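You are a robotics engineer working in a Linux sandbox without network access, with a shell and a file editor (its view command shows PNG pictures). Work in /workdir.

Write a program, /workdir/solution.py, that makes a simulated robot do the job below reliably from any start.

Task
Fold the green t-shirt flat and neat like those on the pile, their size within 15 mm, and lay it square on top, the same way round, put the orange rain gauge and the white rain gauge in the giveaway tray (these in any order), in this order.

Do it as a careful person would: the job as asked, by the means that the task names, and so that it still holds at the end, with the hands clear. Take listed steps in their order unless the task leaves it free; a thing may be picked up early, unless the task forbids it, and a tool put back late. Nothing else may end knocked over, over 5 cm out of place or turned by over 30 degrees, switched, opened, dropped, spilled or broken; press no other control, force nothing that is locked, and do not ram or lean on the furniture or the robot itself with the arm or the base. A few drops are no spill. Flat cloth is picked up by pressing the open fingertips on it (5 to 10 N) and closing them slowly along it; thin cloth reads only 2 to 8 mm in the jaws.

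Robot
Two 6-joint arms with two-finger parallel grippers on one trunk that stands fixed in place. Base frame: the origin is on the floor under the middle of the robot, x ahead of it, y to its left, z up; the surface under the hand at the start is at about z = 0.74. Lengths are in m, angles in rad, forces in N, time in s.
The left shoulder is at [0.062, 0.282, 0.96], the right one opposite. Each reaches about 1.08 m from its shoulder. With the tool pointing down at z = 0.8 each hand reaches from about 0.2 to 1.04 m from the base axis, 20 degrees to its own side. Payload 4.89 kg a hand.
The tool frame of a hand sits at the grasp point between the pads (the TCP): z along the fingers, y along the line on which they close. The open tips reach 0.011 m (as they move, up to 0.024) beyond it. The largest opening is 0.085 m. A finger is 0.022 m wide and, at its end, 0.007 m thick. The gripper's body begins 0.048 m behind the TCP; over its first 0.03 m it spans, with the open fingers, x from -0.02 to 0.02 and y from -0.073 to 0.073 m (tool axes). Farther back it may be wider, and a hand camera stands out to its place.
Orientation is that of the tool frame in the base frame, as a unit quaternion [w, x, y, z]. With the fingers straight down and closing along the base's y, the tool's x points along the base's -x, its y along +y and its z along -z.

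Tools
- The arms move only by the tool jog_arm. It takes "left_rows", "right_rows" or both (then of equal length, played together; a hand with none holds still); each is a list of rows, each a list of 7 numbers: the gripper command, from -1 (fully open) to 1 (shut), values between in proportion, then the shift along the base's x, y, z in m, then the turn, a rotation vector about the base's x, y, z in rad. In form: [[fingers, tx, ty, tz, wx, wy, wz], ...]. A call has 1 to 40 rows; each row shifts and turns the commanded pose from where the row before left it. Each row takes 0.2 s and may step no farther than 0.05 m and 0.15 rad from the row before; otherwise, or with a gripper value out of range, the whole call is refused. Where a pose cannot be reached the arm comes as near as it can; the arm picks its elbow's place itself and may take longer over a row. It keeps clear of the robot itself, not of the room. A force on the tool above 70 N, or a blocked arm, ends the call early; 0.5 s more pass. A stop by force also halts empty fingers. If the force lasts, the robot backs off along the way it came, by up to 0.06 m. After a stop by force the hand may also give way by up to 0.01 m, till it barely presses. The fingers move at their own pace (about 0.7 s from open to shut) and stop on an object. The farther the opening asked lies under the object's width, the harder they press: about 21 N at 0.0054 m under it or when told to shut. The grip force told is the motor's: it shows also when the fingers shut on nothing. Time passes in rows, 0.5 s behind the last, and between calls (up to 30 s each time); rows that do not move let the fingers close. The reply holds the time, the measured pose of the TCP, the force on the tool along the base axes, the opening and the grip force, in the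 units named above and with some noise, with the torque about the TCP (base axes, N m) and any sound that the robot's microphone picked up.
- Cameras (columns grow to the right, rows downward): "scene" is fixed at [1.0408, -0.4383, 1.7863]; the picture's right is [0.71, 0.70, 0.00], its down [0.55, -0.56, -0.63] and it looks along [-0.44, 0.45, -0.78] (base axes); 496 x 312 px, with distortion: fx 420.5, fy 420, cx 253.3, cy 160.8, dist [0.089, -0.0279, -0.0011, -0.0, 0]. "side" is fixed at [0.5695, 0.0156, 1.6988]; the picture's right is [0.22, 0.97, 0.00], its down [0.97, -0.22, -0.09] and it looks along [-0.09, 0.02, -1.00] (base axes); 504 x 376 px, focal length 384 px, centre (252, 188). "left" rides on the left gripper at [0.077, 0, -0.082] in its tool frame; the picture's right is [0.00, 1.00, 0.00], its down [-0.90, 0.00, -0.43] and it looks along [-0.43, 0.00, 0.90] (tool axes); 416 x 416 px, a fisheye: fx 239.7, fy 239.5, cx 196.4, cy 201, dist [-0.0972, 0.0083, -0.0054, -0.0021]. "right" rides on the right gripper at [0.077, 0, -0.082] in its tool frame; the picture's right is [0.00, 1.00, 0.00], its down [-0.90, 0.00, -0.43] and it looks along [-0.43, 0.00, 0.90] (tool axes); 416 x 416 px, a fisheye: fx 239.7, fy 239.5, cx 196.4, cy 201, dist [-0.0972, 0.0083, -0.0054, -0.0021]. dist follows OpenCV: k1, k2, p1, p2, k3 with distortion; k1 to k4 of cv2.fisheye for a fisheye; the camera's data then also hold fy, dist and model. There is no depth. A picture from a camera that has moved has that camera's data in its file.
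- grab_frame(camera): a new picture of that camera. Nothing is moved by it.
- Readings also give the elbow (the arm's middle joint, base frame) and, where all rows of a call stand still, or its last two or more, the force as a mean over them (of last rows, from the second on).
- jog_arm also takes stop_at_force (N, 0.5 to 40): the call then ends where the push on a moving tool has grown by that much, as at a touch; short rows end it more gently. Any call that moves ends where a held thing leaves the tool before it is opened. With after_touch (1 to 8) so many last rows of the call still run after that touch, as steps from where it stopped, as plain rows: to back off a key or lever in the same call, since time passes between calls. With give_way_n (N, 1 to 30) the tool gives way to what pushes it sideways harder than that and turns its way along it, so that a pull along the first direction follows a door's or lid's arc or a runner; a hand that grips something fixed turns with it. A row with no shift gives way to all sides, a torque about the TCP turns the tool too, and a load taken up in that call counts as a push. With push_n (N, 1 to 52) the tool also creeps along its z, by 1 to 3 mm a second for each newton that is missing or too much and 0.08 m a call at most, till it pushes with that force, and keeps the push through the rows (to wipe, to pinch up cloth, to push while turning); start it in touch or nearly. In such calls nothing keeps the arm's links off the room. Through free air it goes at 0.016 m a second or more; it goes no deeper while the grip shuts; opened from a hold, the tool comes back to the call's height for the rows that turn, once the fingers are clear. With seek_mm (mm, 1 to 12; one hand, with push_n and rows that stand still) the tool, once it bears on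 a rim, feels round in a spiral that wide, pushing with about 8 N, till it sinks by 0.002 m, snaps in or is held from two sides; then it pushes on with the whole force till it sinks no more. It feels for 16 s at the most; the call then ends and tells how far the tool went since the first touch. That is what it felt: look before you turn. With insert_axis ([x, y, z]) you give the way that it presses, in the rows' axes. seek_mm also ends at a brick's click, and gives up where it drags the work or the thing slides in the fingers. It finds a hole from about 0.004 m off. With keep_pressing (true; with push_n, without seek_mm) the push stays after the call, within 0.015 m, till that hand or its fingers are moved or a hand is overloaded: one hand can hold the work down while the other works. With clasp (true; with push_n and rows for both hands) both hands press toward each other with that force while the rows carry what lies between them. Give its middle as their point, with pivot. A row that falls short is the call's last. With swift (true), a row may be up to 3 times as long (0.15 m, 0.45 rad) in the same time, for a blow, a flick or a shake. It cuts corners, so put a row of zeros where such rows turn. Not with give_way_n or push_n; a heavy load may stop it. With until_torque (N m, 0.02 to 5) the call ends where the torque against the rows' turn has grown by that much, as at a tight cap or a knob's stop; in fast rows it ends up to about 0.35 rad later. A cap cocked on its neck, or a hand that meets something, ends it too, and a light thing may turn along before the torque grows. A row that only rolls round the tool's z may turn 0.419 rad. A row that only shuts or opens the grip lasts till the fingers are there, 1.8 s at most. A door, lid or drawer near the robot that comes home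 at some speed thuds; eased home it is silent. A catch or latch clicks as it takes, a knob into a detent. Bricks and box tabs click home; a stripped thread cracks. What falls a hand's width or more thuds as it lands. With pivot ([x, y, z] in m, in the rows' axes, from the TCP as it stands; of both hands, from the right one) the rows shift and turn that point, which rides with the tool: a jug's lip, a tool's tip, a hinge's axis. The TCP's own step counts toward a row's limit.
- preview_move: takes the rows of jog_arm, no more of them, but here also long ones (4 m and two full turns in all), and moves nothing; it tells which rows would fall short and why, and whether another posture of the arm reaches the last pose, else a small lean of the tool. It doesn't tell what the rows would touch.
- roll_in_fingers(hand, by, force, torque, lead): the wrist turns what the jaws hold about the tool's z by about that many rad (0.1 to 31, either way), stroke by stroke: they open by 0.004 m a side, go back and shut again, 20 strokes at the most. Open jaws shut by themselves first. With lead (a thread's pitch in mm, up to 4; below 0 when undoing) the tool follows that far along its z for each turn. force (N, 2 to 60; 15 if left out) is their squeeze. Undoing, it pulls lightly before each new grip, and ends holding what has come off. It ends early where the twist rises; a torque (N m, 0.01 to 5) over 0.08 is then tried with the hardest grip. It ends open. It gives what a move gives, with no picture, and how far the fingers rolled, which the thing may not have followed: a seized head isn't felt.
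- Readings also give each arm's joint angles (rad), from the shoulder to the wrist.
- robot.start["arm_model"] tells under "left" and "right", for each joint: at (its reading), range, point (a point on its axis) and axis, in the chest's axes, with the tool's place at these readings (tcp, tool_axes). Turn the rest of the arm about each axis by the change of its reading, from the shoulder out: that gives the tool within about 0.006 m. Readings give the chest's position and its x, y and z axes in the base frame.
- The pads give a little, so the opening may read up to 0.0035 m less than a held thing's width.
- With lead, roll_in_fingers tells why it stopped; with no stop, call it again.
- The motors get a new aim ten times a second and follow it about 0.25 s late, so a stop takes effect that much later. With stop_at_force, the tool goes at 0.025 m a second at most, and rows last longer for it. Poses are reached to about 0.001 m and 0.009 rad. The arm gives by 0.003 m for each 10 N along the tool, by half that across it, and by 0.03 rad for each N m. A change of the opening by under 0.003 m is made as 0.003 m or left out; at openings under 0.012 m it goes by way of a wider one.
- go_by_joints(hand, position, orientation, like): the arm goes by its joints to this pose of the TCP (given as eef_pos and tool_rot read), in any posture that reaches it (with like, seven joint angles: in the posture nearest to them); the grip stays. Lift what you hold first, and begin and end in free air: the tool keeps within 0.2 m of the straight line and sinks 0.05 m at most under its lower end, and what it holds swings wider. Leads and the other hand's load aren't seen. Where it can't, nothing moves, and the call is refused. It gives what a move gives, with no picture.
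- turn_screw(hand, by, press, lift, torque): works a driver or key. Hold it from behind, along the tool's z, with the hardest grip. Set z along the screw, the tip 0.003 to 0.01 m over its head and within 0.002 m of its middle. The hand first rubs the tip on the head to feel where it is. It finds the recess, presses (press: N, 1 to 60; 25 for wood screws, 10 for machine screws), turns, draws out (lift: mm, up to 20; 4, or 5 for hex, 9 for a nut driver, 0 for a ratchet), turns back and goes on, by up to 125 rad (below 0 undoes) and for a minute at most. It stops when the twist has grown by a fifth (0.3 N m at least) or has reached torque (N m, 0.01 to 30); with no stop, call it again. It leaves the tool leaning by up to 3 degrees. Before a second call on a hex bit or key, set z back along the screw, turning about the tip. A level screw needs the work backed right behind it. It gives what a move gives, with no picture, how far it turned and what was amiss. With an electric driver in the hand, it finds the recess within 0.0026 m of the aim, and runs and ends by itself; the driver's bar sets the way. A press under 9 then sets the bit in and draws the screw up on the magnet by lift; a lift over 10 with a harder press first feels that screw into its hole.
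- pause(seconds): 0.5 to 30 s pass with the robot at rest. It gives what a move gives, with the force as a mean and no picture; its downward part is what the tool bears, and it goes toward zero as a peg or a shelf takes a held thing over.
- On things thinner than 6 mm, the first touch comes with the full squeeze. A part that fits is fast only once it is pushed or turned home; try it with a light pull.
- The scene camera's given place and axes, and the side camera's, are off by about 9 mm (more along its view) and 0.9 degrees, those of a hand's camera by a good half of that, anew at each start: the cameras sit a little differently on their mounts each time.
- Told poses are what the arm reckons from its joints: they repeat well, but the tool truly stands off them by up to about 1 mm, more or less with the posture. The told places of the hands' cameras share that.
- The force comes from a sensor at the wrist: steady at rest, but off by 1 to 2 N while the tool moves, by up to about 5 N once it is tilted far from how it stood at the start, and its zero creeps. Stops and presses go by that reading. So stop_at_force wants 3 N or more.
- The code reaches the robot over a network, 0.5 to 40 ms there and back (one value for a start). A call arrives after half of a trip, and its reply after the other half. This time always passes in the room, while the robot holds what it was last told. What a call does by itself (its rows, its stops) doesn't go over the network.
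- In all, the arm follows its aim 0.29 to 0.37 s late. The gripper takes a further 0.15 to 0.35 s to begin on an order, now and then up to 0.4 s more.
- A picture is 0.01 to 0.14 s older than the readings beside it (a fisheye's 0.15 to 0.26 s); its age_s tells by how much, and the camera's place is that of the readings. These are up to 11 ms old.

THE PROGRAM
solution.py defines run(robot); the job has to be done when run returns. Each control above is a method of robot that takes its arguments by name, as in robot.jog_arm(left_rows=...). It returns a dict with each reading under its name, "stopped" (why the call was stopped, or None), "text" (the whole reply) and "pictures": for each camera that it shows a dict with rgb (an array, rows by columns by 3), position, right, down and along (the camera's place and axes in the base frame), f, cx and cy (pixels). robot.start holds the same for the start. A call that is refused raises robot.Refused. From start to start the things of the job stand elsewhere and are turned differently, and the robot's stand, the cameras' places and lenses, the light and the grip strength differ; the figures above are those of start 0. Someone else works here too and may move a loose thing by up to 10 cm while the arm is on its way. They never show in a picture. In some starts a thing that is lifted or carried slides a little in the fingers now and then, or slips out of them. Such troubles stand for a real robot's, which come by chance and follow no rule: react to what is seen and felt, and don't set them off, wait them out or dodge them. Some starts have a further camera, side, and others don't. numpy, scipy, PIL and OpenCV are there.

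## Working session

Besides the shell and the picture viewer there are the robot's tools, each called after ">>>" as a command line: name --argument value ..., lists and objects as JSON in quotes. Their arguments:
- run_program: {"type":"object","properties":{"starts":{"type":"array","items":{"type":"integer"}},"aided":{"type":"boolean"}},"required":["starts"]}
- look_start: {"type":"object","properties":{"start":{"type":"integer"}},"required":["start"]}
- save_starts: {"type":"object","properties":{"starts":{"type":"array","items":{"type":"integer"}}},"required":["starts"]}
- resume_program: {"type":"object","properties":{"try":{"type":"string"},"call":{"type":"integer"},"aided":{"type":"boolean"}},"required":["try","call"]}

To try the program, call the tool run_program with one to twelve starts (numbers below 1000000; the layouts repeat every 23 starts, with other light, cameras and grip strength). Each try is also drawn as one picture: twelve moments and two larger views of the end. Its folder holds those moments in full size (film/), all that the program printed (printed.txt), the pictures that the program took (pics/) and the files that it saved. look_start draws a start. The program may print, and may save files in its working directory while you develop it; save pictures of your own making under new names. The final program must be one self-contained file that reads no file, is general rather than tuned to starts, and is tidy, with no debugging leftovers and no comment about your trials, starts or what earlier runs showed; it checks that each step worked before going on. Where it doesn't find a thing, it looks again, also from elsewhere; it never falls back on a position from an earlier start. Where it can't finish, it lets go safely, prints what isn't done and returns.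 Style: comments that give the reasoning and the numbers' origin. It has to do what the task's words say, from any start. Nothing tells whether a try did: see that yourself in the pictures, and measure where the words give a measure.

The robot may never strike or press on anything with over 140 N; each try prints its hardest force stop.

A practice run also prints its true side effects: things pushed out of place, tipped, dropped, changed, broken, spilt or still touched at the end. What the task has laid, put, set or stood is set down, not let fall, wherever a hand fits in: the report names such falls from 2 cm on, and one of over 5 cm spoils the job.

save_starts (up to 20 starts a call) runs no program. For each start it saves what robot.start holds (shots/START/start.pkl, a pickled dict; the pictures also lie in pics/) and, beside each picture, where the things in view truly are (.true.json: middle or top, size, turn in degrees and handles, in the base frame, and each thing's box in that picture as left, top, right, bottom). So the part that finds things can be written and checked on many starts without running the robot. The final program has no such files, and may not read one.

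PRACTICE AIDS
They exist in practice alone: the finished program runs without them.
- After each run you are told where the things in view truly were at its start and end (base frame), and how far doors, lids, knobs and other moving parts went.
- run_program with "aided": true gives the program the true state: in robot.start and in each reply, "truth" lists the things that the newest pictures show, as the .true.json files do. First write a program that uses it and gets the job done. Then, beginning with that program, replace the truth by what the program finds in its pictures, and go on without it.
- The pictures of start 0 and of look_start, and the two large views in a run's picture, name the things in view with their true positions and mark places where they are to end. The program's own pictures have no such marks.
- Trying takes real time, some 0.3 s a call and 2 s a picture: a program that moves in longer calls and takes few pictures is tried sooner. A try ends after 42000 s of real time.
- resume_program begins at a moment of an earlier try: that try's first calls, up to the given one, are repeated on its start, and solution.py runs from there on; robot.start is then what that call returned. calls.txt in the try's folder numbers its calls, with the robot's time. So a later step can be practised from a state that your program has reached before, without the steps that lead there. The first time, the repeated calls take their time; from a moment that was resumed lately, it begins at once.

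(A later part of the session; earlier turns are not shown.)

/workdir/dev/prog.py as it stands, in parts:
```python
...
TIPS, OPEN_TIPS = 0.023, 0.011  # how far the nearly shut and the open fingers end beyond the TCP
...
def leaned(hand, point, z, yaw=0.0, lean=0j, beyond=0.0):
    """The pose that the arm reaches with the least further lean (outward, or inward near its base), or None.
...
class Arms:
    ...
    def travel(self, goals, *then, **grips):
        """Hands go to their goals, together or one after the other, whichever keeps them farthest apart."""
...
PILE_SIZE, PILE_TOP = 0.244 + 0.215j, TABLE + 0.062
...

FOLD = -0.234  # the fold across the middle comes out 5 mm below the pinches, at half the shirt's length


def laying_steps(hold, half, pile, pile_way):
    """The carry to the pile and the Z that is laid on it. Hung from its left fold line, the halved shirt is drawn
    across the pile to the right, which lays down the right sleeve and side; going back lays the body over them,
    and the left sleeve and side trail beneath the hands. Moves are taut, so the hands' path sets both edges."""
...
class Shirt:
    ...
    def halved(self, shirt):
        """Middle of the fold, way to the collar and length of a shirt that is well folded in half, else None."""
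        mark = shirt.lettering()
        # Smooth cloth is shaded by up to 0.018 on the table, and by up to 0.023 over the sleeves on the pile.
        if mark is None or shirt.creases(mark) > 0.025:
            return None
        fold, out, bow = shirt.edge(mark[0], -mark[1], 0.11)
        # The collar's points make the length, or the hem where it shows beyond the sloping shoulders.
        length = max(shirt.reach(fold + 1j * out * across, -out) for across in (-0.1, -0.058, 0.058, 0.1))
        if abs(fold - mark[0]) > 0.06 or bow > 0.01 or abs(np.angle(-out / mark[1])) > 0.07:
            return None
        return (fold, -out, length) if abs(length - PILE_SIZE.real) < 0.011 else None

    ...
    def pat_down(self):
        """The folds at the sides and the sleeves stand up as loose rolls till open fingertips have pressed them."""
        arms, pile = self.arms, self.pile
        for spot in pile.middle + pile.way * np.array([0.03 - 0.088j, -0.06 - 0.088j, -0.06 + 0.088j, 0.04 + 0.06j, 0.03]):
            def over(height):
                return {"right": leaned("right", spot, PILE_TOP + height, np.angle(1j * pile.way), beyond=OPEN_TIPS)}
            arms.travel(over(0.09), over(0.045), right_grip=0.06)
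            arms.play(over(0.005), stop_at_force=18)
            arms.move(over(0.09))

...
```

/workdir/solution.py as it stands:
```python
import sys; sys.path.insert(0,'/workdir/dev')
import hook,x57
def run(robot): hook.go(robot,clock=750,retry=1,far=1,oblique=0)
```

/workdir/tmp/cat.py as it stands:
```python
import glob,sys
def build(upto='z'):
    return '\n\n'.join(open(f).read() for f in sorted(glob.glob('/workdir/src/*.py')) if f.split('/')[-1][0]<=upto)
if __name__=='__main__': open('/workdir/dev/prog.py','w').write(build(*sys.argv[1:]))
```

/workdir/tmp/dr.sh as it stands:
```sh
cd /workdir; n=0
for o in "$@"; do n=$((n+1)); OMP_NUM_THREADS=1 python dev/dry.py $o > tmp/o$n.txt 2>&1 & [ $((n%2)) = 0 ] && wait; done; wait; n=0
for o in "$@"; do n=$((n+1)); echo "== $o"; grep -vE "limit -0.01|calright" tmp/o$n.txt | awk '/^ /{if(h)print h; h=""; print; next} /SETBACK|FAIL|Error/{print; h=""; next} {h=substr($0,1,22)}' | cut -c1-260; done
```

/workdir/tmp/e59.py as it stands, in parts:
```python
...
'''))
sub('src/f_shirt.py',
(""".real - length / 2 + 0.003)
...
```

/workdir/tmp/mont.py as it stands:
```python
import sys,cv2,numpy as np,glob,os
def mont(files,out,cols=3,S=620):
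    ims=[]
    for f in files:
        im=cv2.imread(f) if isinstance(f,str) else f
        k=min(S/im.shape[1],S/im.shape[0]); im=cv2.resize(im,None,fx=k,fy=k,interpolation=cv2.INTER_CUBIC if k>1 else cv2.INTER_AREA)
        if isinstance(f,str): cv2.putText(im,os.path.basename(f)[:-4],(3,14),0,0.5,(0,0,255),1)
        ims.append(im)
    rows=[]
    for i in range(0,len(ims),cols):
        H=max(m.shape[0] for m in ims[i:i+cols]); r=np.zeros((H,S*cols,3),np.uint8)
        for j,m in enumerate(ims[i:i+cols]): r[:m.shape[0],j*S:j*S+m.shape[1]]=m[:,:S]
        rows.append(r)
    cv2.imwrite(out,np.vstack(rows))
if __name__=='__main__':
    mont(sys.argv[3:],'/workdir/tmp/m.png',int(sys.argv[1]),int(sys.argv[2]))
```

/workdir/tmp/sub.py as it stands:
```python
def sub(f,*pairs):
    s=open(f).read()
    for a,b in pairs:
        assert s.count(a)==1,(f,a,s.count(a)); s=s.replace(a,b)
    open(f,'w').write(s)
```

```bash
cd /workdir; cp old/solution055.py solution.py; for s in 690 692 697 705 700 712; do echo "== $s"; grep -hE "^TOP|FLAW|SETBACK|CRASH|Once more|measures|HALF no" runs/057_start$s/log.txt | cut -c1-130; grep -h "HALF ok" runs/057_start$s/log.txt | tail -1; done; grep -A14 "^OUTLINE" runs/057_start690/log.txt | head -16 | sed 's/L \[.*\] .* R/R/' | cut -c1-150; python tmp/hm.py 'runs/057_*/h*.pkl' 6
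```

```text
== 690
TOP unpatted 0.835 0.813 x -0.130 0.127 y -0.106 0.108 size 0.258 0.215
TOP patted 0.83 0.812 x -0.128 0.126 y -0.108 0.109 size 0.255 0.218
TOP 0.075+0.095j 0.83 0.812 x -0.129 0.123 y -0.108 0.110 size 0.253 0.219
TOP -0.105-0.095j 0.827 0.811 x -0.128 0.124 y -0.108 0.110 size 0.253 0.219
TOP -0.105+0.095j 0.827 0.811 x -0.128 0.124 y -0.108 0.110 size 0.253 0.219
TOP 0.110-0.055j 0.827 0.811 x -0.128 0.124 y -0.108 0.110 size 0.253 0.219
TOP 0.000+0.040j 0.826 0.811 x -0.128 0.124 y -0.107 0.110 size 0.253 0.218
The folded shirt measures 0.254 by 0.219 m.
FLAW None
TOP far push 0.826 0.811 x -0.128 0.124 y -0.107 0.110 size 0.254 0.218
HALF ok below 0.039 bow 0.0011 skew 0.002 creases 0.012 [0.237 0.248 0.245 0.241]
== 692
TOP unpatted 0.84 0.815 x -0.128 0.131 y -0.106 0.107 size 0.260 0.214
TOP patted 0.836 0.813 x -0.125 0.131 y -0.108 0.108 size 0.257 0.217
TOP 0.075+0.095j 0.832 0.813 x -0.125 0.130 y -0.108 0.109 size 0.256 0.218
TOP -0.105-0.095j 0.831 0.812 x -0.125 0.131 y -0.108 0.109 size 0.257 0.218
TOP -0.105+0.095j 0.831 0.812 x -0.125 0.131 y -0.108 0.109 size 0.257 0.218
TOP 0.110-0.055j 0.831 0.812 x -0.126 0.128 y -0.108 0.109 size 0.255 0.218
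TOP 0.000+0.040j 0.831 0.812 x -0.125 0.127 y -0.108 0.109 size 0.254 0.218
The folded shirt measures 0.255 by 0.219 m.
FLAW None
TOP far push 0.831 0.812 x -0.125 0.129 y -0.108 0.110 size 0.255 0.219
HALF ok below 0.041 bow 0.0013 skew 0.034 creases 0.021 [0.239 0.242 0.242 0.241]
== 697
SETBACK ('the shirt hung short, so it was not held by a corner',) halve>shake_out>lay_by_diagonal
Once more: the shirt hung short, so it was not held by a corner
TOP unpatted 0.833 0.813 x -0.130 0.129 y -0.110 0.107 size 0.260 0.218
TOP patted 0.832 0.812 x -0.129 0.128 y -0.112 0.107 size 0.258 0.220
TOP 0.075+0.095j 0.828 0.811 x -0.130 0.127 y -0.112 0.106 size 0.258 0.219
TOP -0.105-0.095j 0.828 0.811 x -0.129 0.128 y -0.111 0.107 size 0.258 0.219
TOP -0.105+0.095j 0.828 0.811 x -0.129 0.128 y -0.111 0.106 size 0.258 0.218
TOP 0.110-0.055j 0.824 0.811 x -0.130 0.123 y -0.111 0.107 size 0.254 0.219
TOP 0.000+0.040j 0.824 0.811 x -0.130 0.122 y -0.112 0.106 size 0.253 0.219
The folded shirt measures 0.253 by 0.219 m.
FLAW None
TOP far push 0.824 0.811 x -0.130 0.123 y -0.112 0.106 size 0.254 0.219
SETBACK ('the fingers missed the white gauge',) fill_tray>put_in_tray>carry_gauge
Once more: the fingers missed the white gauge
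HALF ok below 0.040 bow 0.0011 skew 0.009 creases 0.012 [0.237 0.245 0.246 0.245]
== 705
TOP unpatted 0.839 0.813 x -0.131 0.126 y -0.109 0.108 size 0.258 0.218
TOP patted 0.833 0.812 x -0.128 0.124 y -0.109 0.109 size 0.253 0.219
TOP 0.075+0.095j 0.83 0.812 x -0.127 0.124 y -0.109 0.109 size 0.252 0.219
TOP -0.105-0.095j 0.829 0.812 x -0.127 0.124 y -0.108 0.109 size 0.252 0.218
TOP -0.105+0.095j 0.829 0.812 x -0.128 0.124 y -0.108 0.109 size 0.253 0.218
TOP 0.110-0.055j 0.829 0.812 x -0.128 0.121 y -0.108 0.109 size 0.250 0.218
TOP 0.000+0.040j 0.829 0.811 x -0.128 0.121 y -0.108 0.109 size 0.250 0.218
The folded shirt measures 0.251 by 0.219 m.
FLAW None
TOP far push 0.829 0.811 x -0.128 0.122 y -0.108 0.109 size 0.251 0.218
HALF ok below 0.040 bow 0.0012 skew -0.008 creases 0.012 [0.24  0.248 0.243 0.239]
== 700
SETBACK ('an arm fell short',) __init__>calibrate>travel
TOP unpatted 0.845 0.814 x -0.127 0.135 y -0.108 0.110 size 0.263 0.219
TOP patted 0.838 0.812 x -0.125 0.135 y -0.109 0.111 size 0.261 0.221
TOP 0.075+0.095j 0.831 0.812 x -0.126 0.136 y -0.108 0.113 size 0.262 0.222
TOP -0.105-0.095j 0.831 0.812 x -0.125 0.136 y -0.108 0.113 size 0.262 0.222
TOP -0.105+0.095j 0.831 0.812 x -0.126 0.136 y -0.108 0.113 size 0.263 0.222
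TOP 0.110-0.055j 0.829 0.812 x -0.127 0.131 y -0.108 0.113 size 0.258 0.222
TOP 0.000+0.040j 0.828 0.812 x -0.126 0.131 y -0.108 0.113 size 0.258 0.222
The folded shirt measures 0.258 by 0.222 m.
FLAW None
TOP far push 0.828 0.812 x -0.126 0.130 y -0.108 0.113 size 0.257 0.222
HALF ok below 0.041 bow 0.0016 skew -0.017 creases 0.011 [0.239 0.247 0.247 0.245]
== 712
TOP unpatted 0.84 0.813 x -0.134 0.124 y -0.110 0.107 size 0.259 0.218
TOP patted 0.833 0.811 x -0.129 0.124 y -0.110 0.109 size 0.254 0.220
TOP 0.075+0.095j 0.833 0.811 x -0.129 0.120 y -0.111 0.109 size 0.250 0.221
TOP -0.105-0.095j 0.829 0.811 x -0.130 0.120 y -0.110 0.109 size 0.251 0.220
TOP -0.105+0.095j 0.829 0.811 x -0.130 0.120 y -0.110 0.109 size 0.251 0.220
TOP 0.110-0.055j 0.829 0.811 x -0.130 0.120 y -0.110 0.110 size 0.251 0.221
TOP 0.000+0.040j 0.829 0.811 x -0.130 0.120 y -0.110 0.109 size 0.251 0.220
The folded shirt measures 0.251 by 0.220 m.
FLAW None
TOP far push 0.829 0.811 x -0.130 0.120 y -0.110 0.109 size 0.251 0.220
SETBACK ('the fingers missed the white gauge',) fill_tray>put_in_tray>carry_gauge
Once more: the fingers missed the white gauge
HALF ok below 0.035 bow 0.0009 skew -0.037 creases 0.014 [0.246 0.245 0.247 0.246]
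OUTLINE x -0.128 0.124 y -0.107 0.111 letters ('-0.083+0.001j', '0.016') mark -0.026+0.001j
SLIDE to 0.574-0.315j -0.07
  jog#207 t=291.8 push_to>locate>picture>view>travel R [ 0.65  -0.317  1.06 ] 0.0848 F 0 1  
PILE 0.609-0.317j -0.067 err ('0.000+0.001j', '0.003') home ('0.653-0.526j', '0.401') lowest [('-0.001-0.004j', -1.0)]
  jog#209 t=293.7 push_to>travel R [ 0.767 -0.327  0.755] 0.0848 F 0 2  
  jog#210 t=295.1 push_to R [ 0.703 -0.324  0.755] 0.0852 F 1 3  
  jog#211 t=296.8 push_to R [ 0.731 -0.325  0.931] 0.0848 F 0 1  
  jog#212 t=298.3 push_to>locate>picture>view>travel R [ 0.614 -0.315  1.059] 0.0848 F 1 1  
PILE 0.573-0.315j -0.081 err ('0.001+0.001j', '0.007') home ('0.653-0.526j', '0.401') lowest [('0.000-0.005j', -1.0)]
  jog#214 t=299.6 picture>view>travel R [ 0.613 -0.316  1.06 ] 0.0848 F 0 1  
TOP far push 0.826 0.811 x -0.128 0.124 y -0.107 0.110 size 0.254 0.218
SLIDE to 0.653-0.526j 0.40
  jog#216 t=300.9 push_home>push_to>locate>picture>view>travel R [ 0.612 -0.315  1.061] 0.0848 F 1 1  
PILE 0.573-0.315j -0.077 err ('0.001+0.001j', '0.010') home ('0.653-0.526j', '0.401') lowest [('0.000-0.005j', -1.0)]
  jog#218 t=303.5 push_home>push_to>travel R [ 0.553 -0.168  0.756] 0.0848 F 0 1  
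--
```

View /workdir/tmp/m.png

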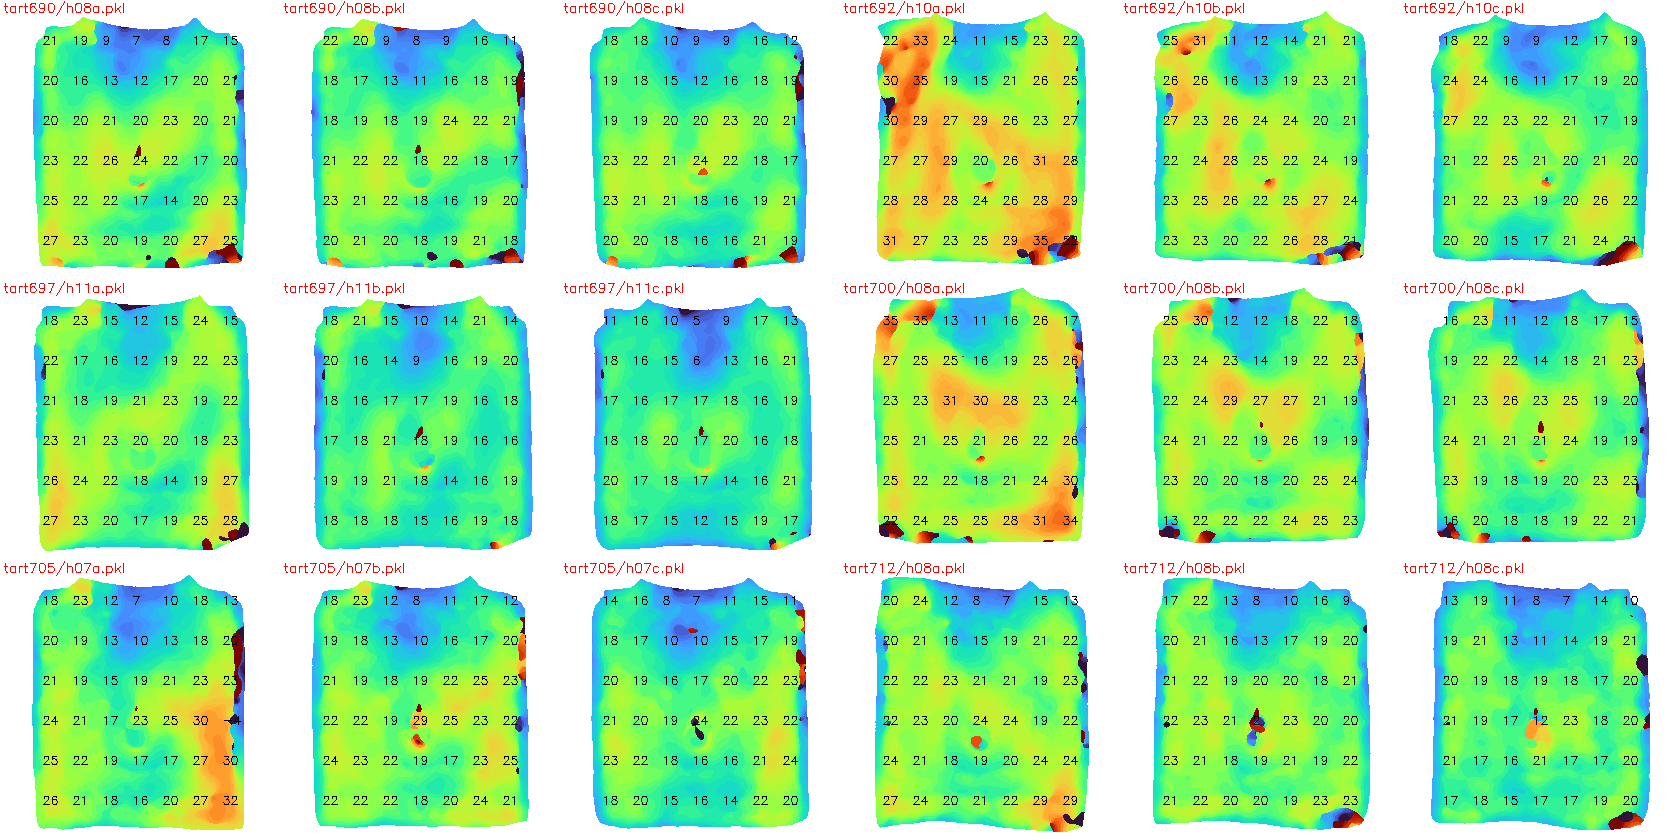

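```bash
cd /workdir; for s in 697 712; do echo == $s; grep -B9 -A9 "SETBACK ('the fingers missed" runs/057_start$s/log.txt | sed 's/ R \[.*\] [0-9.]* F/ F/' | cut -c1-200; done; grep -B4 -A3 "SETBACK ('an arm" runs/057_start700/log.txt | cut -c1-220
```

```text
== 697
  jog#284 t=428.8 fill_tray>put_in_tray>carry_gauge>let_go L [0.464 0.    0.824] 0.0747 F 1 0  
  jog#285 t=430.1 fill_tray>put_in_tray>carry_gauge>let_go L [0.464 0.    0.95 ] 0.0747 F 1 0  
  jog#286 t=431.9 fill_tray>full>locate_tray>view>travel L [0.53  0.037 1.02 ] 0.0852 F 0 0  
TRAY {'orange': 2116} 0.470+0.037j 1.43 err ('-0.000-0.000j', '0.002')
  jog#288 t=433.9 fill_tray>put_in_tray>carry_gauge>locate_gauge>view>travel L [0.473 0.443 1.   ] 0.0852 F 1 0  
GAUGE white 0.523+0.444j err -0.001+0.000j 0
  jog#290 t=435.8 fill_tray>put_in_tray>carry_gauge>travel L [0.523 0.445 0.89 ] 0.0751 F 1 1  
  jog#292 t=439.3 fill_tray>put_in_tray>carry_gauge>touches L [0.523 0.443 0.82 ] 0.0751 F 1 0  
  jog#293 t=441.2 fill_tray>put_in_tray>carry_gauge L [0.523 0.443 0.82 ] 0.0000 F 1 1  
SETBACK ('the fingers missed the white gauge',) fill_tray>put_in_tray>carry_gauge
Once more: the fingers missed the white gauge
  jog#294 t=442.4 fill_tray>let_go L [0.523 0.443 0.82 ] 0.0328 F 1 0  
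  jog#295 t=443.7 fill_tray>let_go L [0.523 0.444 0.95 ] 0.0328 F 1 0  
  jog#296 t=445.6 fill_tray>full>locate_tray>view>travel L [0.529 0.037 1.02 ] 0.0852 F 1 1  
TRAY {'orange': 2104} 0.470+0.036j 1.43 err ('-0.000-0.001j', '-0.002')
  jog#298 t=447.5 fill_tray>put_in_tray>carry_gauge>locate_gauge>view>travel L [0.474 0.444 1.   ] 0.0852 F 1 0  
  jog#300 t=448.9 fill_tray>put_in_tray>carry_gauge>locate_gauge>view>travel L [0.417 0.438 1.   ] 0.0852 F 1 0  
GAUGE white 0.465+0.437j err -0.002-0.001j 0
  jog#302 t=450.8 fill_tray>put_in_tray>carry_gauge>travel L [0.466 0.437 0.89 ] 0.0751 F 1 1  
== 712
  jog#266 t=392.0 fill_tray>put_in_tray>carry_gauge>let_go L [ 0.706 -0.043  0.824] 0.0736 F 0 1  
  jog#267 t=393.3 fill_tray>put_in_tray>carry_gauge>let_go L [ 0.706 -0.043  0.95 ] 0.0736 F 1 0  
  jog#268 t=395.1 fill_tray>full>locate_tray>view>travel L [ 0.79  -0.016  1.02 ] 0.0851 F 0 1  
TRAY {'orange': 2164} 0.731-0.016j 0.84 err ('0.001+0.000j', '0.000')
  jog#270 t=397.1 fill_tray>put_in_tray>carry_gauge>locate_gauge>view>travel L [0.731 0.398 1.   ] 0.0851 F 0 1  
GAUGE white 0.781+0.398j err -0.001+0.000j 0
  jog#272 t=399.0 fill_tray>put_in_tray>carry_gauge>travel L [0.781 0.399 0.89 ] 0.0751 F 1 1  
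  jog#274 t=402.6 fill_tray>put_in_tray>carry_gauge>touches L [0.783 0.398 0.82 ] 0.0751 F 1 1  
  jog#275 t=404.3 fill_tray>put_in_tray>carry_gauge L [0.783 0.398 0.82 ] 0.0000 F 0 1  
SETBACK ('the fingers missed the white gauge',) fill_tray>put_in_tray>carry_gauge
Once more: the fingers missed the white gauge
  jog#276 t=405.8 fill_tray>let_go L [0.783 0.398 0.82 ] 0.0329 F 1 1  
  jog#277 t=407.1 fill_tray>let_go L [0.784 0.397 0.95 ] 0.0329 F 1 1  
  jog#278 t=409.3 fill_tray>full>locate_tray>view>travel L [ 0.79  -0.015  1.02 ] 0.0847 F 1 1  
TRAY {'orange': 2168} 0.731-0.015j 0.84 err ('0.001+0.001j', '0.000')
  jog#280 t=411.3 fill_tray>put_in_tray>carry_gauge>locate_gauge>view>travel L [0.733 0.399 1.   ] 0.0847 F 1 1  
  jog#282 t=412.8 fill_tray>put_in_tray>carry_gauge>locate_gauge>view>travel L [0.83  0.385 0.999] 0.0847 F 0 1  
GAUGE white 0.880+0.385j err 0.000-0.000j 0
  jog#284 t=414.7 fill_tray>put_in_tray>carry_gauge>travel L [0.88  0.385 0.89 ] 0.0747 F 1 0  
PILE 0.461-0.312j 0.353 err ('-0.008+0.003j', '-0.013') home None lowest [('0.001+0.001j', -2.0)]
  jog#9 t=6.9 __init__>calibrate>travel L [0.527 0.25  1.199] 0.0853 R [ 0.382 -0.253  0.952] 0.0853 F 1 1  
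  jog#11 t=9.0 __init__>calibrate>travel L [0.527 0.25  1.199] 0.0853 R [ 0.37  -0.41   0.971] 0.0853 F 1 2  
  jog#13 t=10.0 __init__>calibrate>travel L [0.527 0.249 1.2  ] 0.0853 R [ 0.372 -0.379  1.008] 0.0853 F 1 1  
SETBACK ('an arm fell short',) __init__>calibrate>travel
  jog#15 t=11.8 __init__>calibrate>travel L [0.527 0.25  1.2  ] 0.0853 R [ 0.387 -0.214  0.97 ] 0.0853 F 1 0  
  jog#17 t=13.2 __init__>calibrate>travel L [0.527 0.25  1.2  ] 0.0853 R [ 0.358 -0.107  1.03 ] 0.0853 F 0 0  
  jog#19 t=15.3 __init__>calibrate>travel L [0.527 0.25  1.2  ] 0.0853 R [ 0.372 -0.372  0.952] 0.0853 F 1 1  
```

```bash
cd /workdir; cat > tmp/e60.py <<'EOF'
import sys; sys.path.insert(0,'/workdir/tmp')
from sub import sub
sub('src/f_shirt.py',
('''at half the shirt's length
''','''at half the shirt's length
# Where the laid shirt stands up, in the pile's own axes, and the yaw that puts both fingertips on it: the side folds,
# the sleeves beneath the chest, the rear right corner and the collar's two points.
PATS = ((0.03 - 0.088j, 1.57), (-0.06 - 0.088j, 1.57), (-0.06 + 0.088j, 1.57), (0.04 + 0.06j, 1.57), (0.03, 1.57),
        (0, 0), (-0.105 - 0.064j, 0), (0.09 + 0.075j, 0.72), (0.08 - 0.048j, 1.33))
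'''),
('''        """The folds at the sides and the sleeves stand up as loose rolls till open fingertips have pressed them."""
        arms, pile = self.arms, self.pile
        for spot in pile.middle + pile.way * np.array([0.03 - 0.088j, -0.06 - 0.088j, -0.06 + 0.088j, 0.04 + 0.06j, 0.03]):
            def over(height):
                return {"right": leaned("right", spot, PILE_TOP + height, np.angle(1j * pile.way), beyond=OPEN_TIPS)}
            arms.travel(over(0.09), over(0.045), right_grip=0.06)
''','''        """Folds stand up as loose rolls till open fingertips have pressed them."""
        arms, pile = self.arms, self.pile
        for spot, yaw in PATS:
            def over(height):
                return {"right": leaned("right", pile.middle + pile.way * spot, PILE_TOP + height,
                                        np.angle(pile.way) + yaw, beyond=OPEN_TIPS)}
            arms.travel(over(0.09), over(0.048), right_grip=0.055)
'''))
sub('src/f_shirt.py',("up to 0.018 on the table, and by up to 0.023 over the sleeves on the pile.","up to 0.02, a little more where sleeves lie beneath it; a crease doubles that."))
EOF
python tmp/e60.py; python tmp/cat.py; bash tmp/dr.sh "" "again=1 hem=1"; cp dev/prog.py solution.py; cp solution.py old/solution058.py; awk 'length>125' solution.py | head
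```

```text
== 
10 | 0.2 | OK | t=233 
       gap 0.022 halve:1429>fold_half:1399>release:1229
20 | 0.6 | OK | t=248 
       gap 0.021 halve:1429>fold_half:1399>release:1229
== again=1 hem=1
10 | 0.2 | OK | t=273 
       gap 0.022 halve:1429>fold_half:1399>release:1229
```

>>> run_program --starts '[920,921,923,927,928,929,931,933,934,940,941,942]'

```text
start 920: the program ran to its end; ended at 336 s after 227 calls; force stops 0; side effects: none; picture: runs/058_start920/film.png
truly, at the start (base frame, m): green t-shirt middle [0.683, -0.087, 0.766], its own corners (two of the hem, then the upper outer ends) [[0.625, -0.099, 0.746], [0.659, -0.058, 0.742], [0.687, -0.122, 0.741], [0.709, 0.057, 0.747]], the middle of its top edge [0.73, -0.057, 0.742], 21% lying open; orange rain gauge middle [0.677, 0.161, 0.788], turned 152.0 degrees; giveaway tray top [0.5, 0.247, 0.744], turned -96.0 degrees; white rain gauge middle [0.75, 0.267, 0.788], turned 128.0 degrees; giveaway tray middle [0.5, 0.247, 0.76], turned -96.0 degrees
truly, at the end (base frame, m): green t-shirt middle [0.649, -0.524, 0.812], its own corners (two of the hem, then the upper outer ends) [[0.739, -0.436, 0.804], [0.751, -0.5, 0.804], [0.666, -0.476, 0.803], [0.674, -0.539, 0.816]], the middle of its top edge [0.762, -0.465, 0.809], 30% lying open; orange rain gauge middle [0.495, 0.209, 0.792], turned -124.0 degrees; giveaway tray top [0.499, 0.247, 0.744], turned -96.0 degrees; white rain gauge middle [0.503, 0.285, 0.792], turned -137.0 degrees; folded green t-shirt middle [0.652, -0.523, 0.792], turned -67.0 degrees; folded green t-shirt middle [0.656, -0.517, 0.771], turned -65.0 degrees; folded green t-shirt middle [0.654, -0.524, 0.75], turned -67.0 degrees; giveaway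 tray middle [0.499, 0.247, 0.76], turned -96.0 degrees
The folded shirt measures 0.255 by 0.224 m.
The shirt is on the pile and both gauges are in the tray.

start 921: the program ran to its end; ended at 336 s after 225 calls; force stops 0; side effects: none; picture: runs/058_start921/film.png
truly, at the start (base frame, m): green t-shirt middle [0.564, -0.247, 0.766], its own corners (two of the hem, then the upper outer ends) [[0.516, -0.283, 0.746], [0.53, -0.231, 0.742], [0.581, -0.277, 0.741], [0.526, -0.106, 0.747]], the middle of its top edge [0.593, -0.2, 0.742], 20% lying open; orange rain gauge middle [0.585, 0.081, 0.788], turned 155.0 degrees; giveaway tray top [0.419, 0.156, 0.744], turned -102.0 degrees; white rain gauge middle [0.734, 0.2, 0.788], turned -2.0 degrees; giveaway tray middle [0.419, 0.156, 0.76], turned -102.0 degrees; folded green t-shirt middle [0.507, -0.614, 0.792], turned -94.0 degrees; folded green t-shirt middle [0.511, -0.611, 0.771], turned -93.0 degrees
truly, at the end (base frame, m): green t-shirt middle [0.504, -0.612, 0.811], its own corners (two of the hem, then the upper outer ends) [[0.629, -0.576, 0.804], [0.613, -0.644, 0.804], [0.521, -0.569, 0.803], [0.52, -0.653, 0.812]], the middle of its top edge [0.627, -0.617, 0.815], 29% lying open; orange rain gauge middle [0.412, 0.12, 0.792], turned -136.0 degrees; giveaway tray top [0.418, 0.157, 0.744], turned -102.0 degrees; white rain gauge middle [0.427, 0.194, 0.792], turned 77.0 degrees; folded green t-shirt middle [0.511, -0.613, 0.792], turned -93.0 degrees; folded green t-shirt middle [0.515, -0.61, 0.771], turned -91.0 degrees; folded green t-shirt middle [0.51, -0.616, 0.75], turned -93.0 degrees; giveaway tray middle [0.418, 0.157, 0.76], turned -102.0 degrees
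The folded shirt measures 0.251 by 0.218 m.
The shirt is on the pile and both gauges are in the tray.

start 923: the program ran to its end; ended at 367 s after 240 calls; force stops 0; side effects: none; picture: runs/058_start923/film.png
truly, at the start (base frame, m): green t-shirt middle [0.64, -0.207, 0.766], its own corners (two of the hem, then the upper outer ends) [[0.592, -0.243, 0.746], [0.606, -0.191, 0.742], [0.658, -0.236, 0.741], [0.601, -0.066, 0.747]], the middle of its top edge [0.669, -0.159, 0.742], 20% lying open; orange rain gauge middle [0.77, 0.05, 0.788], turned -114.0 degrees; giveaway tray top [0.524, 0.135, 0.744], turned -73.0 degrees; white rain gauge middle [0.667, 0.138, 0.788], turned 42.0 degrees; giveaway tray middle [0.524, 0.135, 0.76], turned -73.0 degrees
truly, at the end (base frame, m): green t-shirt middle [0.636, -0.699, 0.811], its own corners (two of the hem, then the upper outer ends) [[0.725, -0.606, 0.804], [0.74, -0.666, 0.804], [0.634, -0.649, 0.803], [0.672, -0.728, 0.811]], the middle of its top edge [0.743, -0.637, 0.809], 29% lying open; orange rain gauge middle [0.536, 0.099, 0.792], turned 173.0 degrees; giveaway tray top [0.523, 0.135, 0.744], turned -73.0 degrees; white rain gauge middle [0.512, 0.17, 0.792], turned -33.0 degrees; folded green t-shirt middle [0.644, -0.693, 0.792], turned -63.0 degrees; folded green t-shirt middle [0.647, -0.688, 0.771], turned -62.0 degrees; folded green t-shirt middle [0.647, -0.694, 0.75], turned -63.0 degrees; giveaway tray middle [0.523, 0.135, 0.76], turned -73.0 degrees
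The folded shirt measures 0.251 by 0.221 m.
The shirt is on the pile and both gauges are in the tray.

start 927: the program ran to its end; ended at 345 s after 225 calls; force stops 0; side effects: none; picture: runs/058_start927/film.png
truly, at the start (base frame, m): green t-shirt middle [0.602, -0.242, 0.766], its own corners (two of the hem, then the upper outer ends) [[0.559, -0.283, 0.746], [0.567, -0.23, 0.742], [0.623, -0.27, 0.741], [0.55, -0.106, 0.747]], the middle of its top edge [0.626, -0.192, 0.742], 20% lying open; orange rain gauge middle [0.621, 0.075, 0.788], turned 48.0 degrees; giveaway tray top [0.47, 0.036, 0.744], turned -98.0 degrees; white rain gauge middle [0.797, 0.162, 0.788], turned 124.0 degrees; giveaway tray middle [0.47, 0.036, 0.76], turned -98.0 degrees; folded green t-shirt middle [0.596, -0.582, 0.792], turned -110.0 degrees; folded green t-shirt middle [0.602, -0.581, 0.771], turned -109.0 degrees; folded green t-shirt middle [0.595, -0.583, 0.75], turned -112.0 degrees
truly, at the end (base frame, m): green t-shirt middle [0.588, -0.579, 0.811], its own corners (two of the hem, then the upper outer ends) [[0.722, -0.575, 0.803], [0.678, -0.62, 0.803], [0.627, -0.539, 0.803], [0.592, -0.619, 0.812]], the middle of its top edge [0.701, -0.621, 0.81], 29% lying open; orange rain gauge middle [0.465, -0.001, 0.792], turned 130.0 degrees; giveaway tray top [0.469, 0.036, 0.744], turned -98.0 degrees; white rain gauge middle [0.475, 0.074, 0.792], turned -154.0 degrees; folded green t-shirt middle [0.597, -0.582, 0.792], turned -109.0 degrees; folded green t-shirt middle [0.602, -0.582, 0.771], turned -108.0 degrees; folded green t-shirt middle [0.596, -0.583, 0.75], turned -110.0 degrees
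The folded shirt measures 0.248 by 0.217 m.
The shirt is on the pile and both gauges are in the tray.

start 928: the program ran to its end; ended at 352 s after 238 calls; force stops 0; side effects: none; picture: runs/058_start928/film.png
truly, at the start (base frame, m): green t-shirt middle [0.48, -0.209, 0.766], its own corners (two of the hem, then the upper outer ends) [[0.425, -0.232, 0.746], [0.451, -0.185, 0.742], [0.489, -0.242, 0.741], [0.479, -0.063, 0.747]], the middle of its top edge [0.52, -0.171, 0.742], 20% lying open; orange rain gauge middle [0.666, -0.015, 0.788], turned -6.0 degrees; giveaway tray top [0.501, 0.221, 0.744], turned 179.0 degrees; white rain gauge middle [0.566, -0.039, 0.788], turned 158.0 degrees; giveaway tray middle [0.501, 0.221, 0.76], turned 179.0 degrees; sticker box middle [0.845, 0.05, 0.765], turned -97.0 degrees; brochure box middle [0.845, 0.27, 0.785], turned -86.0 degrees
truly, at the end (base frame, m): green t-shirt middle [0.465, -0.718, 0.812], its own corners (two of the hem, then the upper outer ends) [[0.561, -0.633, 0.804], [0.565, -0.692, 0.804], [0.463, -0.674, 0.803], [0.497, -0.751, 0.814]], the middle of its top edge [0.578, -0.663, 0.809], 29% lying open; orange rain gauge middle [0.467, 0.221, 0.792], turned -5.0 degrees; giveaway tray top [0.503, 0.221, 0.744], turned -180.0 degrees; white rain gauge middle [0.542, 0.221, 0.792], turned 154.0 degrees; giveaway tray middle [0.503, 0.221, 0.76], turned -180.0 degrees; folded green t-shirt middle [0.474, -0.713, 0.771], turned -66.0 degrees; folded green t-shirt middle [0.474, -0.718, 0.75], turned -67.0 degrees
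The folded shirt measures 0.252 by 0.221 m.
The shirt is on the pile and both gauges are in the tray.

start 929: the program ran to its end; ended at 347 s after 238 calls; force stops 0; side effects: none; picture: runs/058_start929/film.png
truly, at the start (base frame, m): green t-shirt middle [0.645, -0.23, 0.766], its own corners (two of the hem, then the upper outer ends) [[0.587, -0.245, 0.746], [0.619, -0.202, 0.742], [0.65, -0.264, 0.741], [0.663, -0.085, 0.747]], the middle of its top edge [0.689, -0.197, 0.742], 20% lying open; orange rain gauge middle [0.72, 0.089, 0.788], turned 66.0 degrees; giveaway tray top [0.486, 0.093, 0.744], turned -119.0 degrees; white rain gauge middle [0.527, 0.25, 0.788], turned 171.0 degrees; giveaway tray middle [0.486, 0.093, 0.76], turned -119.0 degrees; brochure box middle [0.995, 0.32, 0.785], turned -86.0 degrees; folded green t-shirt middle [0.573, -0.649, 0.792], turned -74.0 degrees
truly, at the end (base frame, m): green t-shirt middle [0.565, -0.648, 0.812], its own corners (two of the hem, then the upper outer ends) [[0.673, -0.579, 0.804], [0.67, -0.624, 0.804], [0.572, -0.6, 0.803], [0.587, -0.674, 0.816]], the middle of its top edge [0.684, -0.608, 0.811], 29% lying open; orange rain gauge middle [0.471, 0.068, 0.792], turned 133.0 degrees; giveaway tray top [0.486, 0.094, 0.744], turned -119.0 degrees; white rain gauge middle [0.505, 0.127, 0.792], turned -120.0 degrees; folded green t-shirt middle [0.574, -0.645, 0.792], turned -73.0 degrees; folded green t-shirt middle [0.579, -0.637, 0.771], turned -72.0 degrees; folded green t-shirt middle [0.577, -0.641, 0.75], turned -73.0 degrees; giveaway tray middle [0.486, 0.094, 0.76], turned -119.0 degrees
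Once more: the fingers missed the white gauge
The folded shirt measures 0.253 by 0.220 m.
The shirt is on the pile and both gauges are in the tray.

start 931: the program ran to its end; ended at 343 s after 226 calls; force stops 0; side effects: none; picture: runs/058_start931/film.png
truly, at the start (base frame, m): green t-shirt middle [0.657, -0.221, 0.766], its own corners (two of the hem, then the upper outer ends) [[0.603, -0.247, 0.746], [0.627, -0.199, 0.742], [0.669, -0.254, 0.741], [0.648, -0.075, 0.747]], the middle of its top edge [0.695, -0.18, 0.742], 20% lying open; orange rain gauge middle [0.778, 0.158, 0.788], turned 62.0 degrees; giveaway tray top [0.515, 0.236, 0.744], turned -109.0 degrees; white rain gauge middle [0.672, 0.306, 0.788], turned -33.0 degrees; giveaway tray middle [0.515, 0.236, 0.76], turned -109.0 degrees; folded green t-shirt middle [0.681, -0.502, 0.792], turned -69.0 degrees
truly, at the end (base frame, m): green t-shirt middle [0.67, -0.503, 0.811], its own corners (two of the hem, then the upper outer ends) [[0.774, -0.419, 0.804], [0.767, -0.472, 0.804], [0.665, -0.453, 0.803], [0.696, -0.523, 0.812]], the middle of its top edge [0.785, -0.453, 0.808], 29% lying open; orange rain gauge middle [0.504, 0.2, 0.792], turned 134.0 degrees; giveaway tray top [0.515, 0.236, 0.744], turned -108.0 degrees; white rain gauge middle [0.527, 0.272, 0.792], turned 37.0 degrees; folded green t-shirt middle [0.683, -0.498, 0.792], turned -67.0 degrees; folded green t-shirt middle [0.687, -0.493, 0.771], turned -66.0 degrees; folded green t-shirt middle [0.685, -0.498, 0.75], turned -68.0 degrees; giveaway tray middle [0.515, 0.236, 0.76], turned -108.0 degrees
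The folded shirt measures 0.251 by 0.218 m.
The shirt is on the pile and both gauges are in the tray.

start 933: the program ran to its end; ended at 343 s after 224 calls; force stops 0; side effects: none; picture: runs/058_start933/film.png
truly, at the start (base frame, m): green t-shirt middle [0.7, -0.139, 0.766], its own corners (two of the hem, then the upper outer ends) [[0.658, -0.181, 0.746], [0.665, -0.128, 0.742], [0.722, -0.166, 0.741], [0.644, -0.004, 0.747]], the middle of its top edge [0.723, -0.088, 0.742], 20% lying open; orange rain gauge middle [0.876, 0.153, 0.788], turned 41.0 degrees; giveaway tray top [0.508, 0.248, 0.744], turned -82.0 degrees; white rain gauge middle [0.783, 0.224, 0.788], turned -50.0 degrees; giveaway tray middle [0.508, 0.248, 0.76], turned -82.0 degrees
truly, at the end (base frame, m): green t-shirt middle [0.648, -0.49, 0.812], its own corners (two of the hem, then the upper outer ends) [[0.773, -0.482, 0.805], [0.741, -0.52, 0.805], [0.687, -0.455, 0.803], [0.659, -0.529, 0.814]], the middle of its top edge [0.772, -0.514, 0.809], 29% lying open; orange rain gauge middle [0.514, 0.211, 0.792], turned -42.0 degrees; giveaway tray top [0.508, 0.247, 0.744], turned -82.0 degrees; white rain gauge middle [0.504, 0.284, 0.792], turned -128.0 degrees; folded green t-shirt middle [0.655, -0.493, 0.792], turned -103.0 degrees; folded green t-shirt middle [0.66, -0.498, 0.771], turned -102.0 degrees; folded green t-shirt middle [0.655, -0.5, 0.75], turned -104.0 degrees; giveaway tray middle [0.508, 0.247, 0.76], turned -82.0 degrees
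The folded shirt measures 0.254 by 0.219 m.
The shirt is on the pile and both gauges are in the tray.

start 934: the program ran to its end; ended at 347 s after 227 calls; force stops 0; side effects: none; picture: runs/058_start934/film.png
truly, at the start (base frame, m): green t-shirt middle [0.557, -0.315, 0.766], its own corners (two of the hem, then the upper outer ends) [[0.499, -0.329, 0.746], [0.533, -0.286, 0.742], [0.562, -0.349, 0.741], [0.579, -0.17, 0.747]], the middle of its top edge [0.603, -0.283, 0.742], 21% lying open; orange rain gauge middle [0.699, 0.017, 0.788], turned 21.0 degrees; giveaway tray top [0.472, -0.028, 0.744], turned -143.0 degrees; white rain gauge middle [0.466, 0.199, 0.788], turned 102.0 degrees; giveaway tray middle [0.472, -0.028, 0.76], turned -143.0 degrees; folded green t-shirt middle [0.504, -0.647, 0.792], turned -68.0 degrees; folded green t-shirt middle [0.507, -0.641, 0.771], turned -66.0 degrees; brochure box middle [0.895, 0.22, 0.785], turned -86.0 degrees; folded green t-shirt middle [0.505, -0.647, 0.75], turned -69.0 degrees
truly, at the end (base frame, m): green t-shirt middle [0.499, -0.649, 0.811], its own corners (two of the hem, then the upper outer ends) [[0.586, -0.557, 0.81], [0.598, -0.61, 0.804], [0.503, -0.599, 0.803], [0.513, -0.687, 0.811]], the middle of its top edge [0.606, -0.591, 0.81], 29% lying open; orange rain gauge middle [0.443, -0.052, 0.792], turned 64.0 degrees; giveaway tray top [0.471, -0.029, 0.744], turned -142.0 degrees; white rain gauge middle [0.502, -0.007, 0.792], turned 140.0 degrees; folded green t-shirt middle [0.51, -0.644, 0.792], turned -66.0 degrees; folded green t-shirt middle [0.513, -0.639, 0.771], turned -65.0 degrees; folded green t-shirt middle [0.512, -0.644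, 0.75], turned -67.0 degrees
The folded shirt measures 0.249 by 0.217 m.
The shirt is on the pile and both gauges are in the tray.

start 940: the program ran to its end; ended at 615 s after 362 calls; force stops 0; side effects: none; picture: runs/058_start940/film.png
truly, at the start (base frame, m): green t-shirt middle [0.891, 0.088, 0.766], its own corners (two of the hem, then the upper outer ends) [[0.841, 0.055, 0.746], [0.858, 0.106, 0.742], [0.907, 0.057, 0.741], [0.863, 0.231, 0.747]], the middle of its top edge [0.923, 0.133, 0.742], 20% lying open; orange rain gauge middle [0.773, 0.302, 0.788], turned 61.0 degrees; giveaway tray top [0.725, 0.464, 0.744], turned -90.0 degrees; white rain gauge middle [0.917, 0.445, 0.788], turned 84.0 degrees; giveaway tray middle [0.725, 0.464, 0.76], turned -90.0 degrees
truly, at the end (base frame, m): green t-shirt middle [0.908, -0.368, 0.812], its own corners (two of the hem, then the upper outer ends) [[1.025, -0.355, 0.804], [0.994, -0.41, 0.804], [0.949, -0.335, 0.803], [0.921, -0.397, 0.817]], the middle of its top edge [1.033, -0.382, 0.808], 29% lying open; orange rain gauge middle [0.724, 0.43, 0.792], turned 152.0 degrees; giveaway tray top [0.725, 0.464, 0.744], turned -90.0 degrees; white rain gauge middle [0.727, 0.502, 0.792], turned 174.0 degrees; folded green t-shirt middle [0.918, -0.367, 0.792], turned -99.0 degrees; folded green t-shirt middle [0.923, -0.371, 0.771], turned -98.0 degrees; giveaway tray middle [0.725, 0.464, 0.76], turned -90.0 degrees; folded green t-shirt middle [0.92, -0.375, 0.75], turned -99.0 degrees
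The folded shirt measures 0.259 by 0.218 m.
Once more: it is not of the pile's size
The folded shirt measures 0.253 by 0.222 m.
The shirt is on the pile and both gauges are in the tray.

start 941: the program ran to its end; ended at 350 s after 225 calls; force stops 0; side effects: none; picture: runs/058_start941/film.png
truly, at the start (base frame, m): green t-shirt middle [0.636, -0.271, 0.766], its own corners (two of the hem, then the upper outer ends) [[0.582, -0.296, 0.746], [0.606, -0.248, 0.742], [0.647, -0.304, 0.741], [0.63, -0.125, 0.747]], the middle of its top edge [0.675, -0.231, 0.742], 20% lying open; orange rain gauge middle [0.689, 0.325, 0.788], turned 70.0 degrees; giveaway tray top [0.559, 0.087, 0.744], turned -61.0 degrees; white rain gauge middle [0.695, 0.245, 0.788], turned 110.0 degrees; giveaway tray middle [0.559, 0.087, 0.76], turned -61.0 degrees
truly, at the end (base frame, m): green t-shirt middle [0.528, -0.673, 0.811], its own corners (two of the hem, then the upper outer ends) [[0.651, -0.611, 0.804], [0.623, -0.667, 0.804], [0.542, -0.625, 0.803], [0.55, -0.709, 0.811]], the middle of its top edge [0.651, -0.648, 0.809], 29% lying open; orange rain gauge middle [0.582, 0.053, 0.792], turned 49.0 degrees; giveaway tray top [0.561, 0.087, 0.744], turned -61.0 degrees; white rain gauge middle [0.545, 0.117, 0.792], turned 49.0 degrees; folded green t-shirt middle [0.541, -0.67, 0.792], turned -81.0 degrees; folded green t-shirt middle [0.548, -0.66, 0.771], turned -80.0 degrees; folded green t-shirt middle [0.545, -0.665, 0.75], turned -82.0 degrees; giveaway tray middle [0.561, 0.087, 0.76], turned -61.0 degrees
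The folded shirt measures 0.253 by 0.218 m.
The shirt is on the pile and both gauges are in the tray.

start 942: the program ran to its end; ended at 371 s after 239 calls; force stops 0; side effects: none; picture: runs/058_start942/film.png
truly, at the start (base frame, m): green t-shirt middle [0.833, -0.377, 0.766], its own corners (two of the hem, then the upper outer ends) [[0.775, -0.389, 0.746], [0.809, -0.348, 0.742], [0.837, -0.412, 0.741], [0.859, -0.233, 0.747]], the middle of its top edge [0.88, -0.347, 0.742], 21% lying open; orange rain gauge middle [0.892, -0.004, 0.788], turned -154.0 degrees; giveaway tray top [0.729, -0.016, 0.744], turned 48.0 degrees; white rain gauge middle [0.789, 0.174, 0.788], turned 153.0 degrees; giveaway tray middle [0.729, -0.016, 0.76], turned 48.0 degrees
truly, at the end (base frame, m): green t-shirt middle [0.79, -0.718, 0.811], its own corners (two of the hem, then the upper outer ends) [[0.926, -0.71, 0.804], [0.876, -0.752, 0.804], [0.813, -0.675, 0.803], [0.798, -0.763, 0.812]], the middle of its top edge [0.909, -0.759, 0.809], 29% lying open; orange rain gauge middle [0.705, -0.041, 0.792], turned -105.0 degrees; giveaway tray top [0.729, -0.014, 0.744], turned 48.0 degrees; white rain gauge middle [0.754, 0.014, 0.792], turned -160.0 degrees; folded green t-shirt middle [0.804, -0.721, 0.792], turned -108.0 degrees; folded green t-shirt middle [0.809, -0.723, 0.771], turned -107.0 degrees; folded green t-shirt middle [0.804, -0.726, 0.75], turned -108.0 degrees
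The folded shirt measures 0.253 by 0.219 m.
The shirt is on the pile and both gauges are in the tray.
```

```bash
cd /workdir; python tmp/ev.py 058 920:0.652:-0.523:-67 921:0.511:-0.613:-93 923:0.644:-0.693:-63 927:0.597:-0.582:-109 928:0.471:-0.719:-67 929:0.574:-0.645:-73 931:0.683:-0.498:-67 933:0.655:-0.493:-103 934:0.51:-0.644:-66 940:0.918:-0.367:-99 941:0.541:-0.67:-81 942:0.804:-0.721:-108; python - <<'EOF'
import cv2,numpy as np
m=cv2.imread('/workdir/tmp/m.png'); h=len(m)//2; m=np.hstack([m[:h],m[h:]]); cv2.imwrite('/workdir/tmp/m.png',cv2.resize(m,None,fx=0.68,fy=0.68,interpolation=cv2.INTER_AREA))
EOF
```

```text
920 fit 0.15 pile moved 0.004 0.2deg | x -0.122 0.132 y -0.109 0.114 size 0.254 x 0.223 | box 0.254 x 0.221 turn 1.3 fill 0.93 letters 2.4deg
921 fit 0.17 pile moved 0.004 0.5deg | x -0.125 0.126 y -0.108 0.109 size 0.251 x 0.217 | box 0.251 x 0.217 turn 0.0 fill 0.95 letters -0.3deg
923 fit 0.16 pile moved 0.003 0.5deg | x -0.125 0.125 y -0.111 0.110 size 0.250 x 0.221 | box 0.250 x 0.221 turn -0.0 fill 0.92 letters 1.1deg
927 fit 0.25 pile moved 0.000 1.2deg | x -0.123 0.123 y -0.107 0.109 size 0.246 x 0.216 | box 0.247 x 0.215 turn -0.5 fill 0.95 letters 0.6deg
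928 fit 0.28 pile moved 0.006 -0.2deg | x -0.124 0.129 y -0.106 0.115 size 0.253 x 0.221 | box 0.253 x 0.221 turn 0.0 fill 0.92 letters 1.1deg
929 fit 0.29 pile moved 0.005 0.5deg | x -0.129 0.124 y -0.109 0.110 size 0.253 x 0.219 | box 0.254 x 0.218 turn 1.0 fill 0.93 letters 2.0deg
931 fit 0.13 pile moved 0.004 1.4deg | x -0.129 0.122 y -0.109 0.108 size 0.251 x 0.217 | box 0.251 x 0.217 turn 0.0 fill 0.93 letters 0.1deg
933 fit 0.20 pile moved 0.004 1.7deg | x -0.126 0.126 y -0.107 0.111 size 0.252 x 0.218 | box 0.252 x 0.217 turn 0.9 fill 0.93 letters 1.5deg
934 fit 0.18 pile moved 0.007 1.2deg | x -0.127 0.122 y -0.108 0.107 size 0.249 x 0.215 | box 0.247 x 0.217 turn -1.1 fill 0.95 letters 2.4deg
940 fit 0.42 pile moved 0.007 -0.0deg | x -0.127 0.125 y -0.113 0.109 size 0.252 x 0.222 | box 0.250 x 0.222 turn -1.0 fill 0.92 letters 1.1deg
941 fit 0.29 pile moved 0.003 0.7deg | x -0.130 0.122 y -0.109 0.108 size 0.252 x 0.217 | box 0.250 x 0.219 turn -1.1 fill 0.94 letters 0.1deg
942 fit 0.23 pile moved 0.002 0.1deg | x -0.131 0.123 y -0.109 0.109 size 0.254 x 0.218 | box 0.252 x 0.218 turn -0.8 fill 0.92 letters -1.7deg
```

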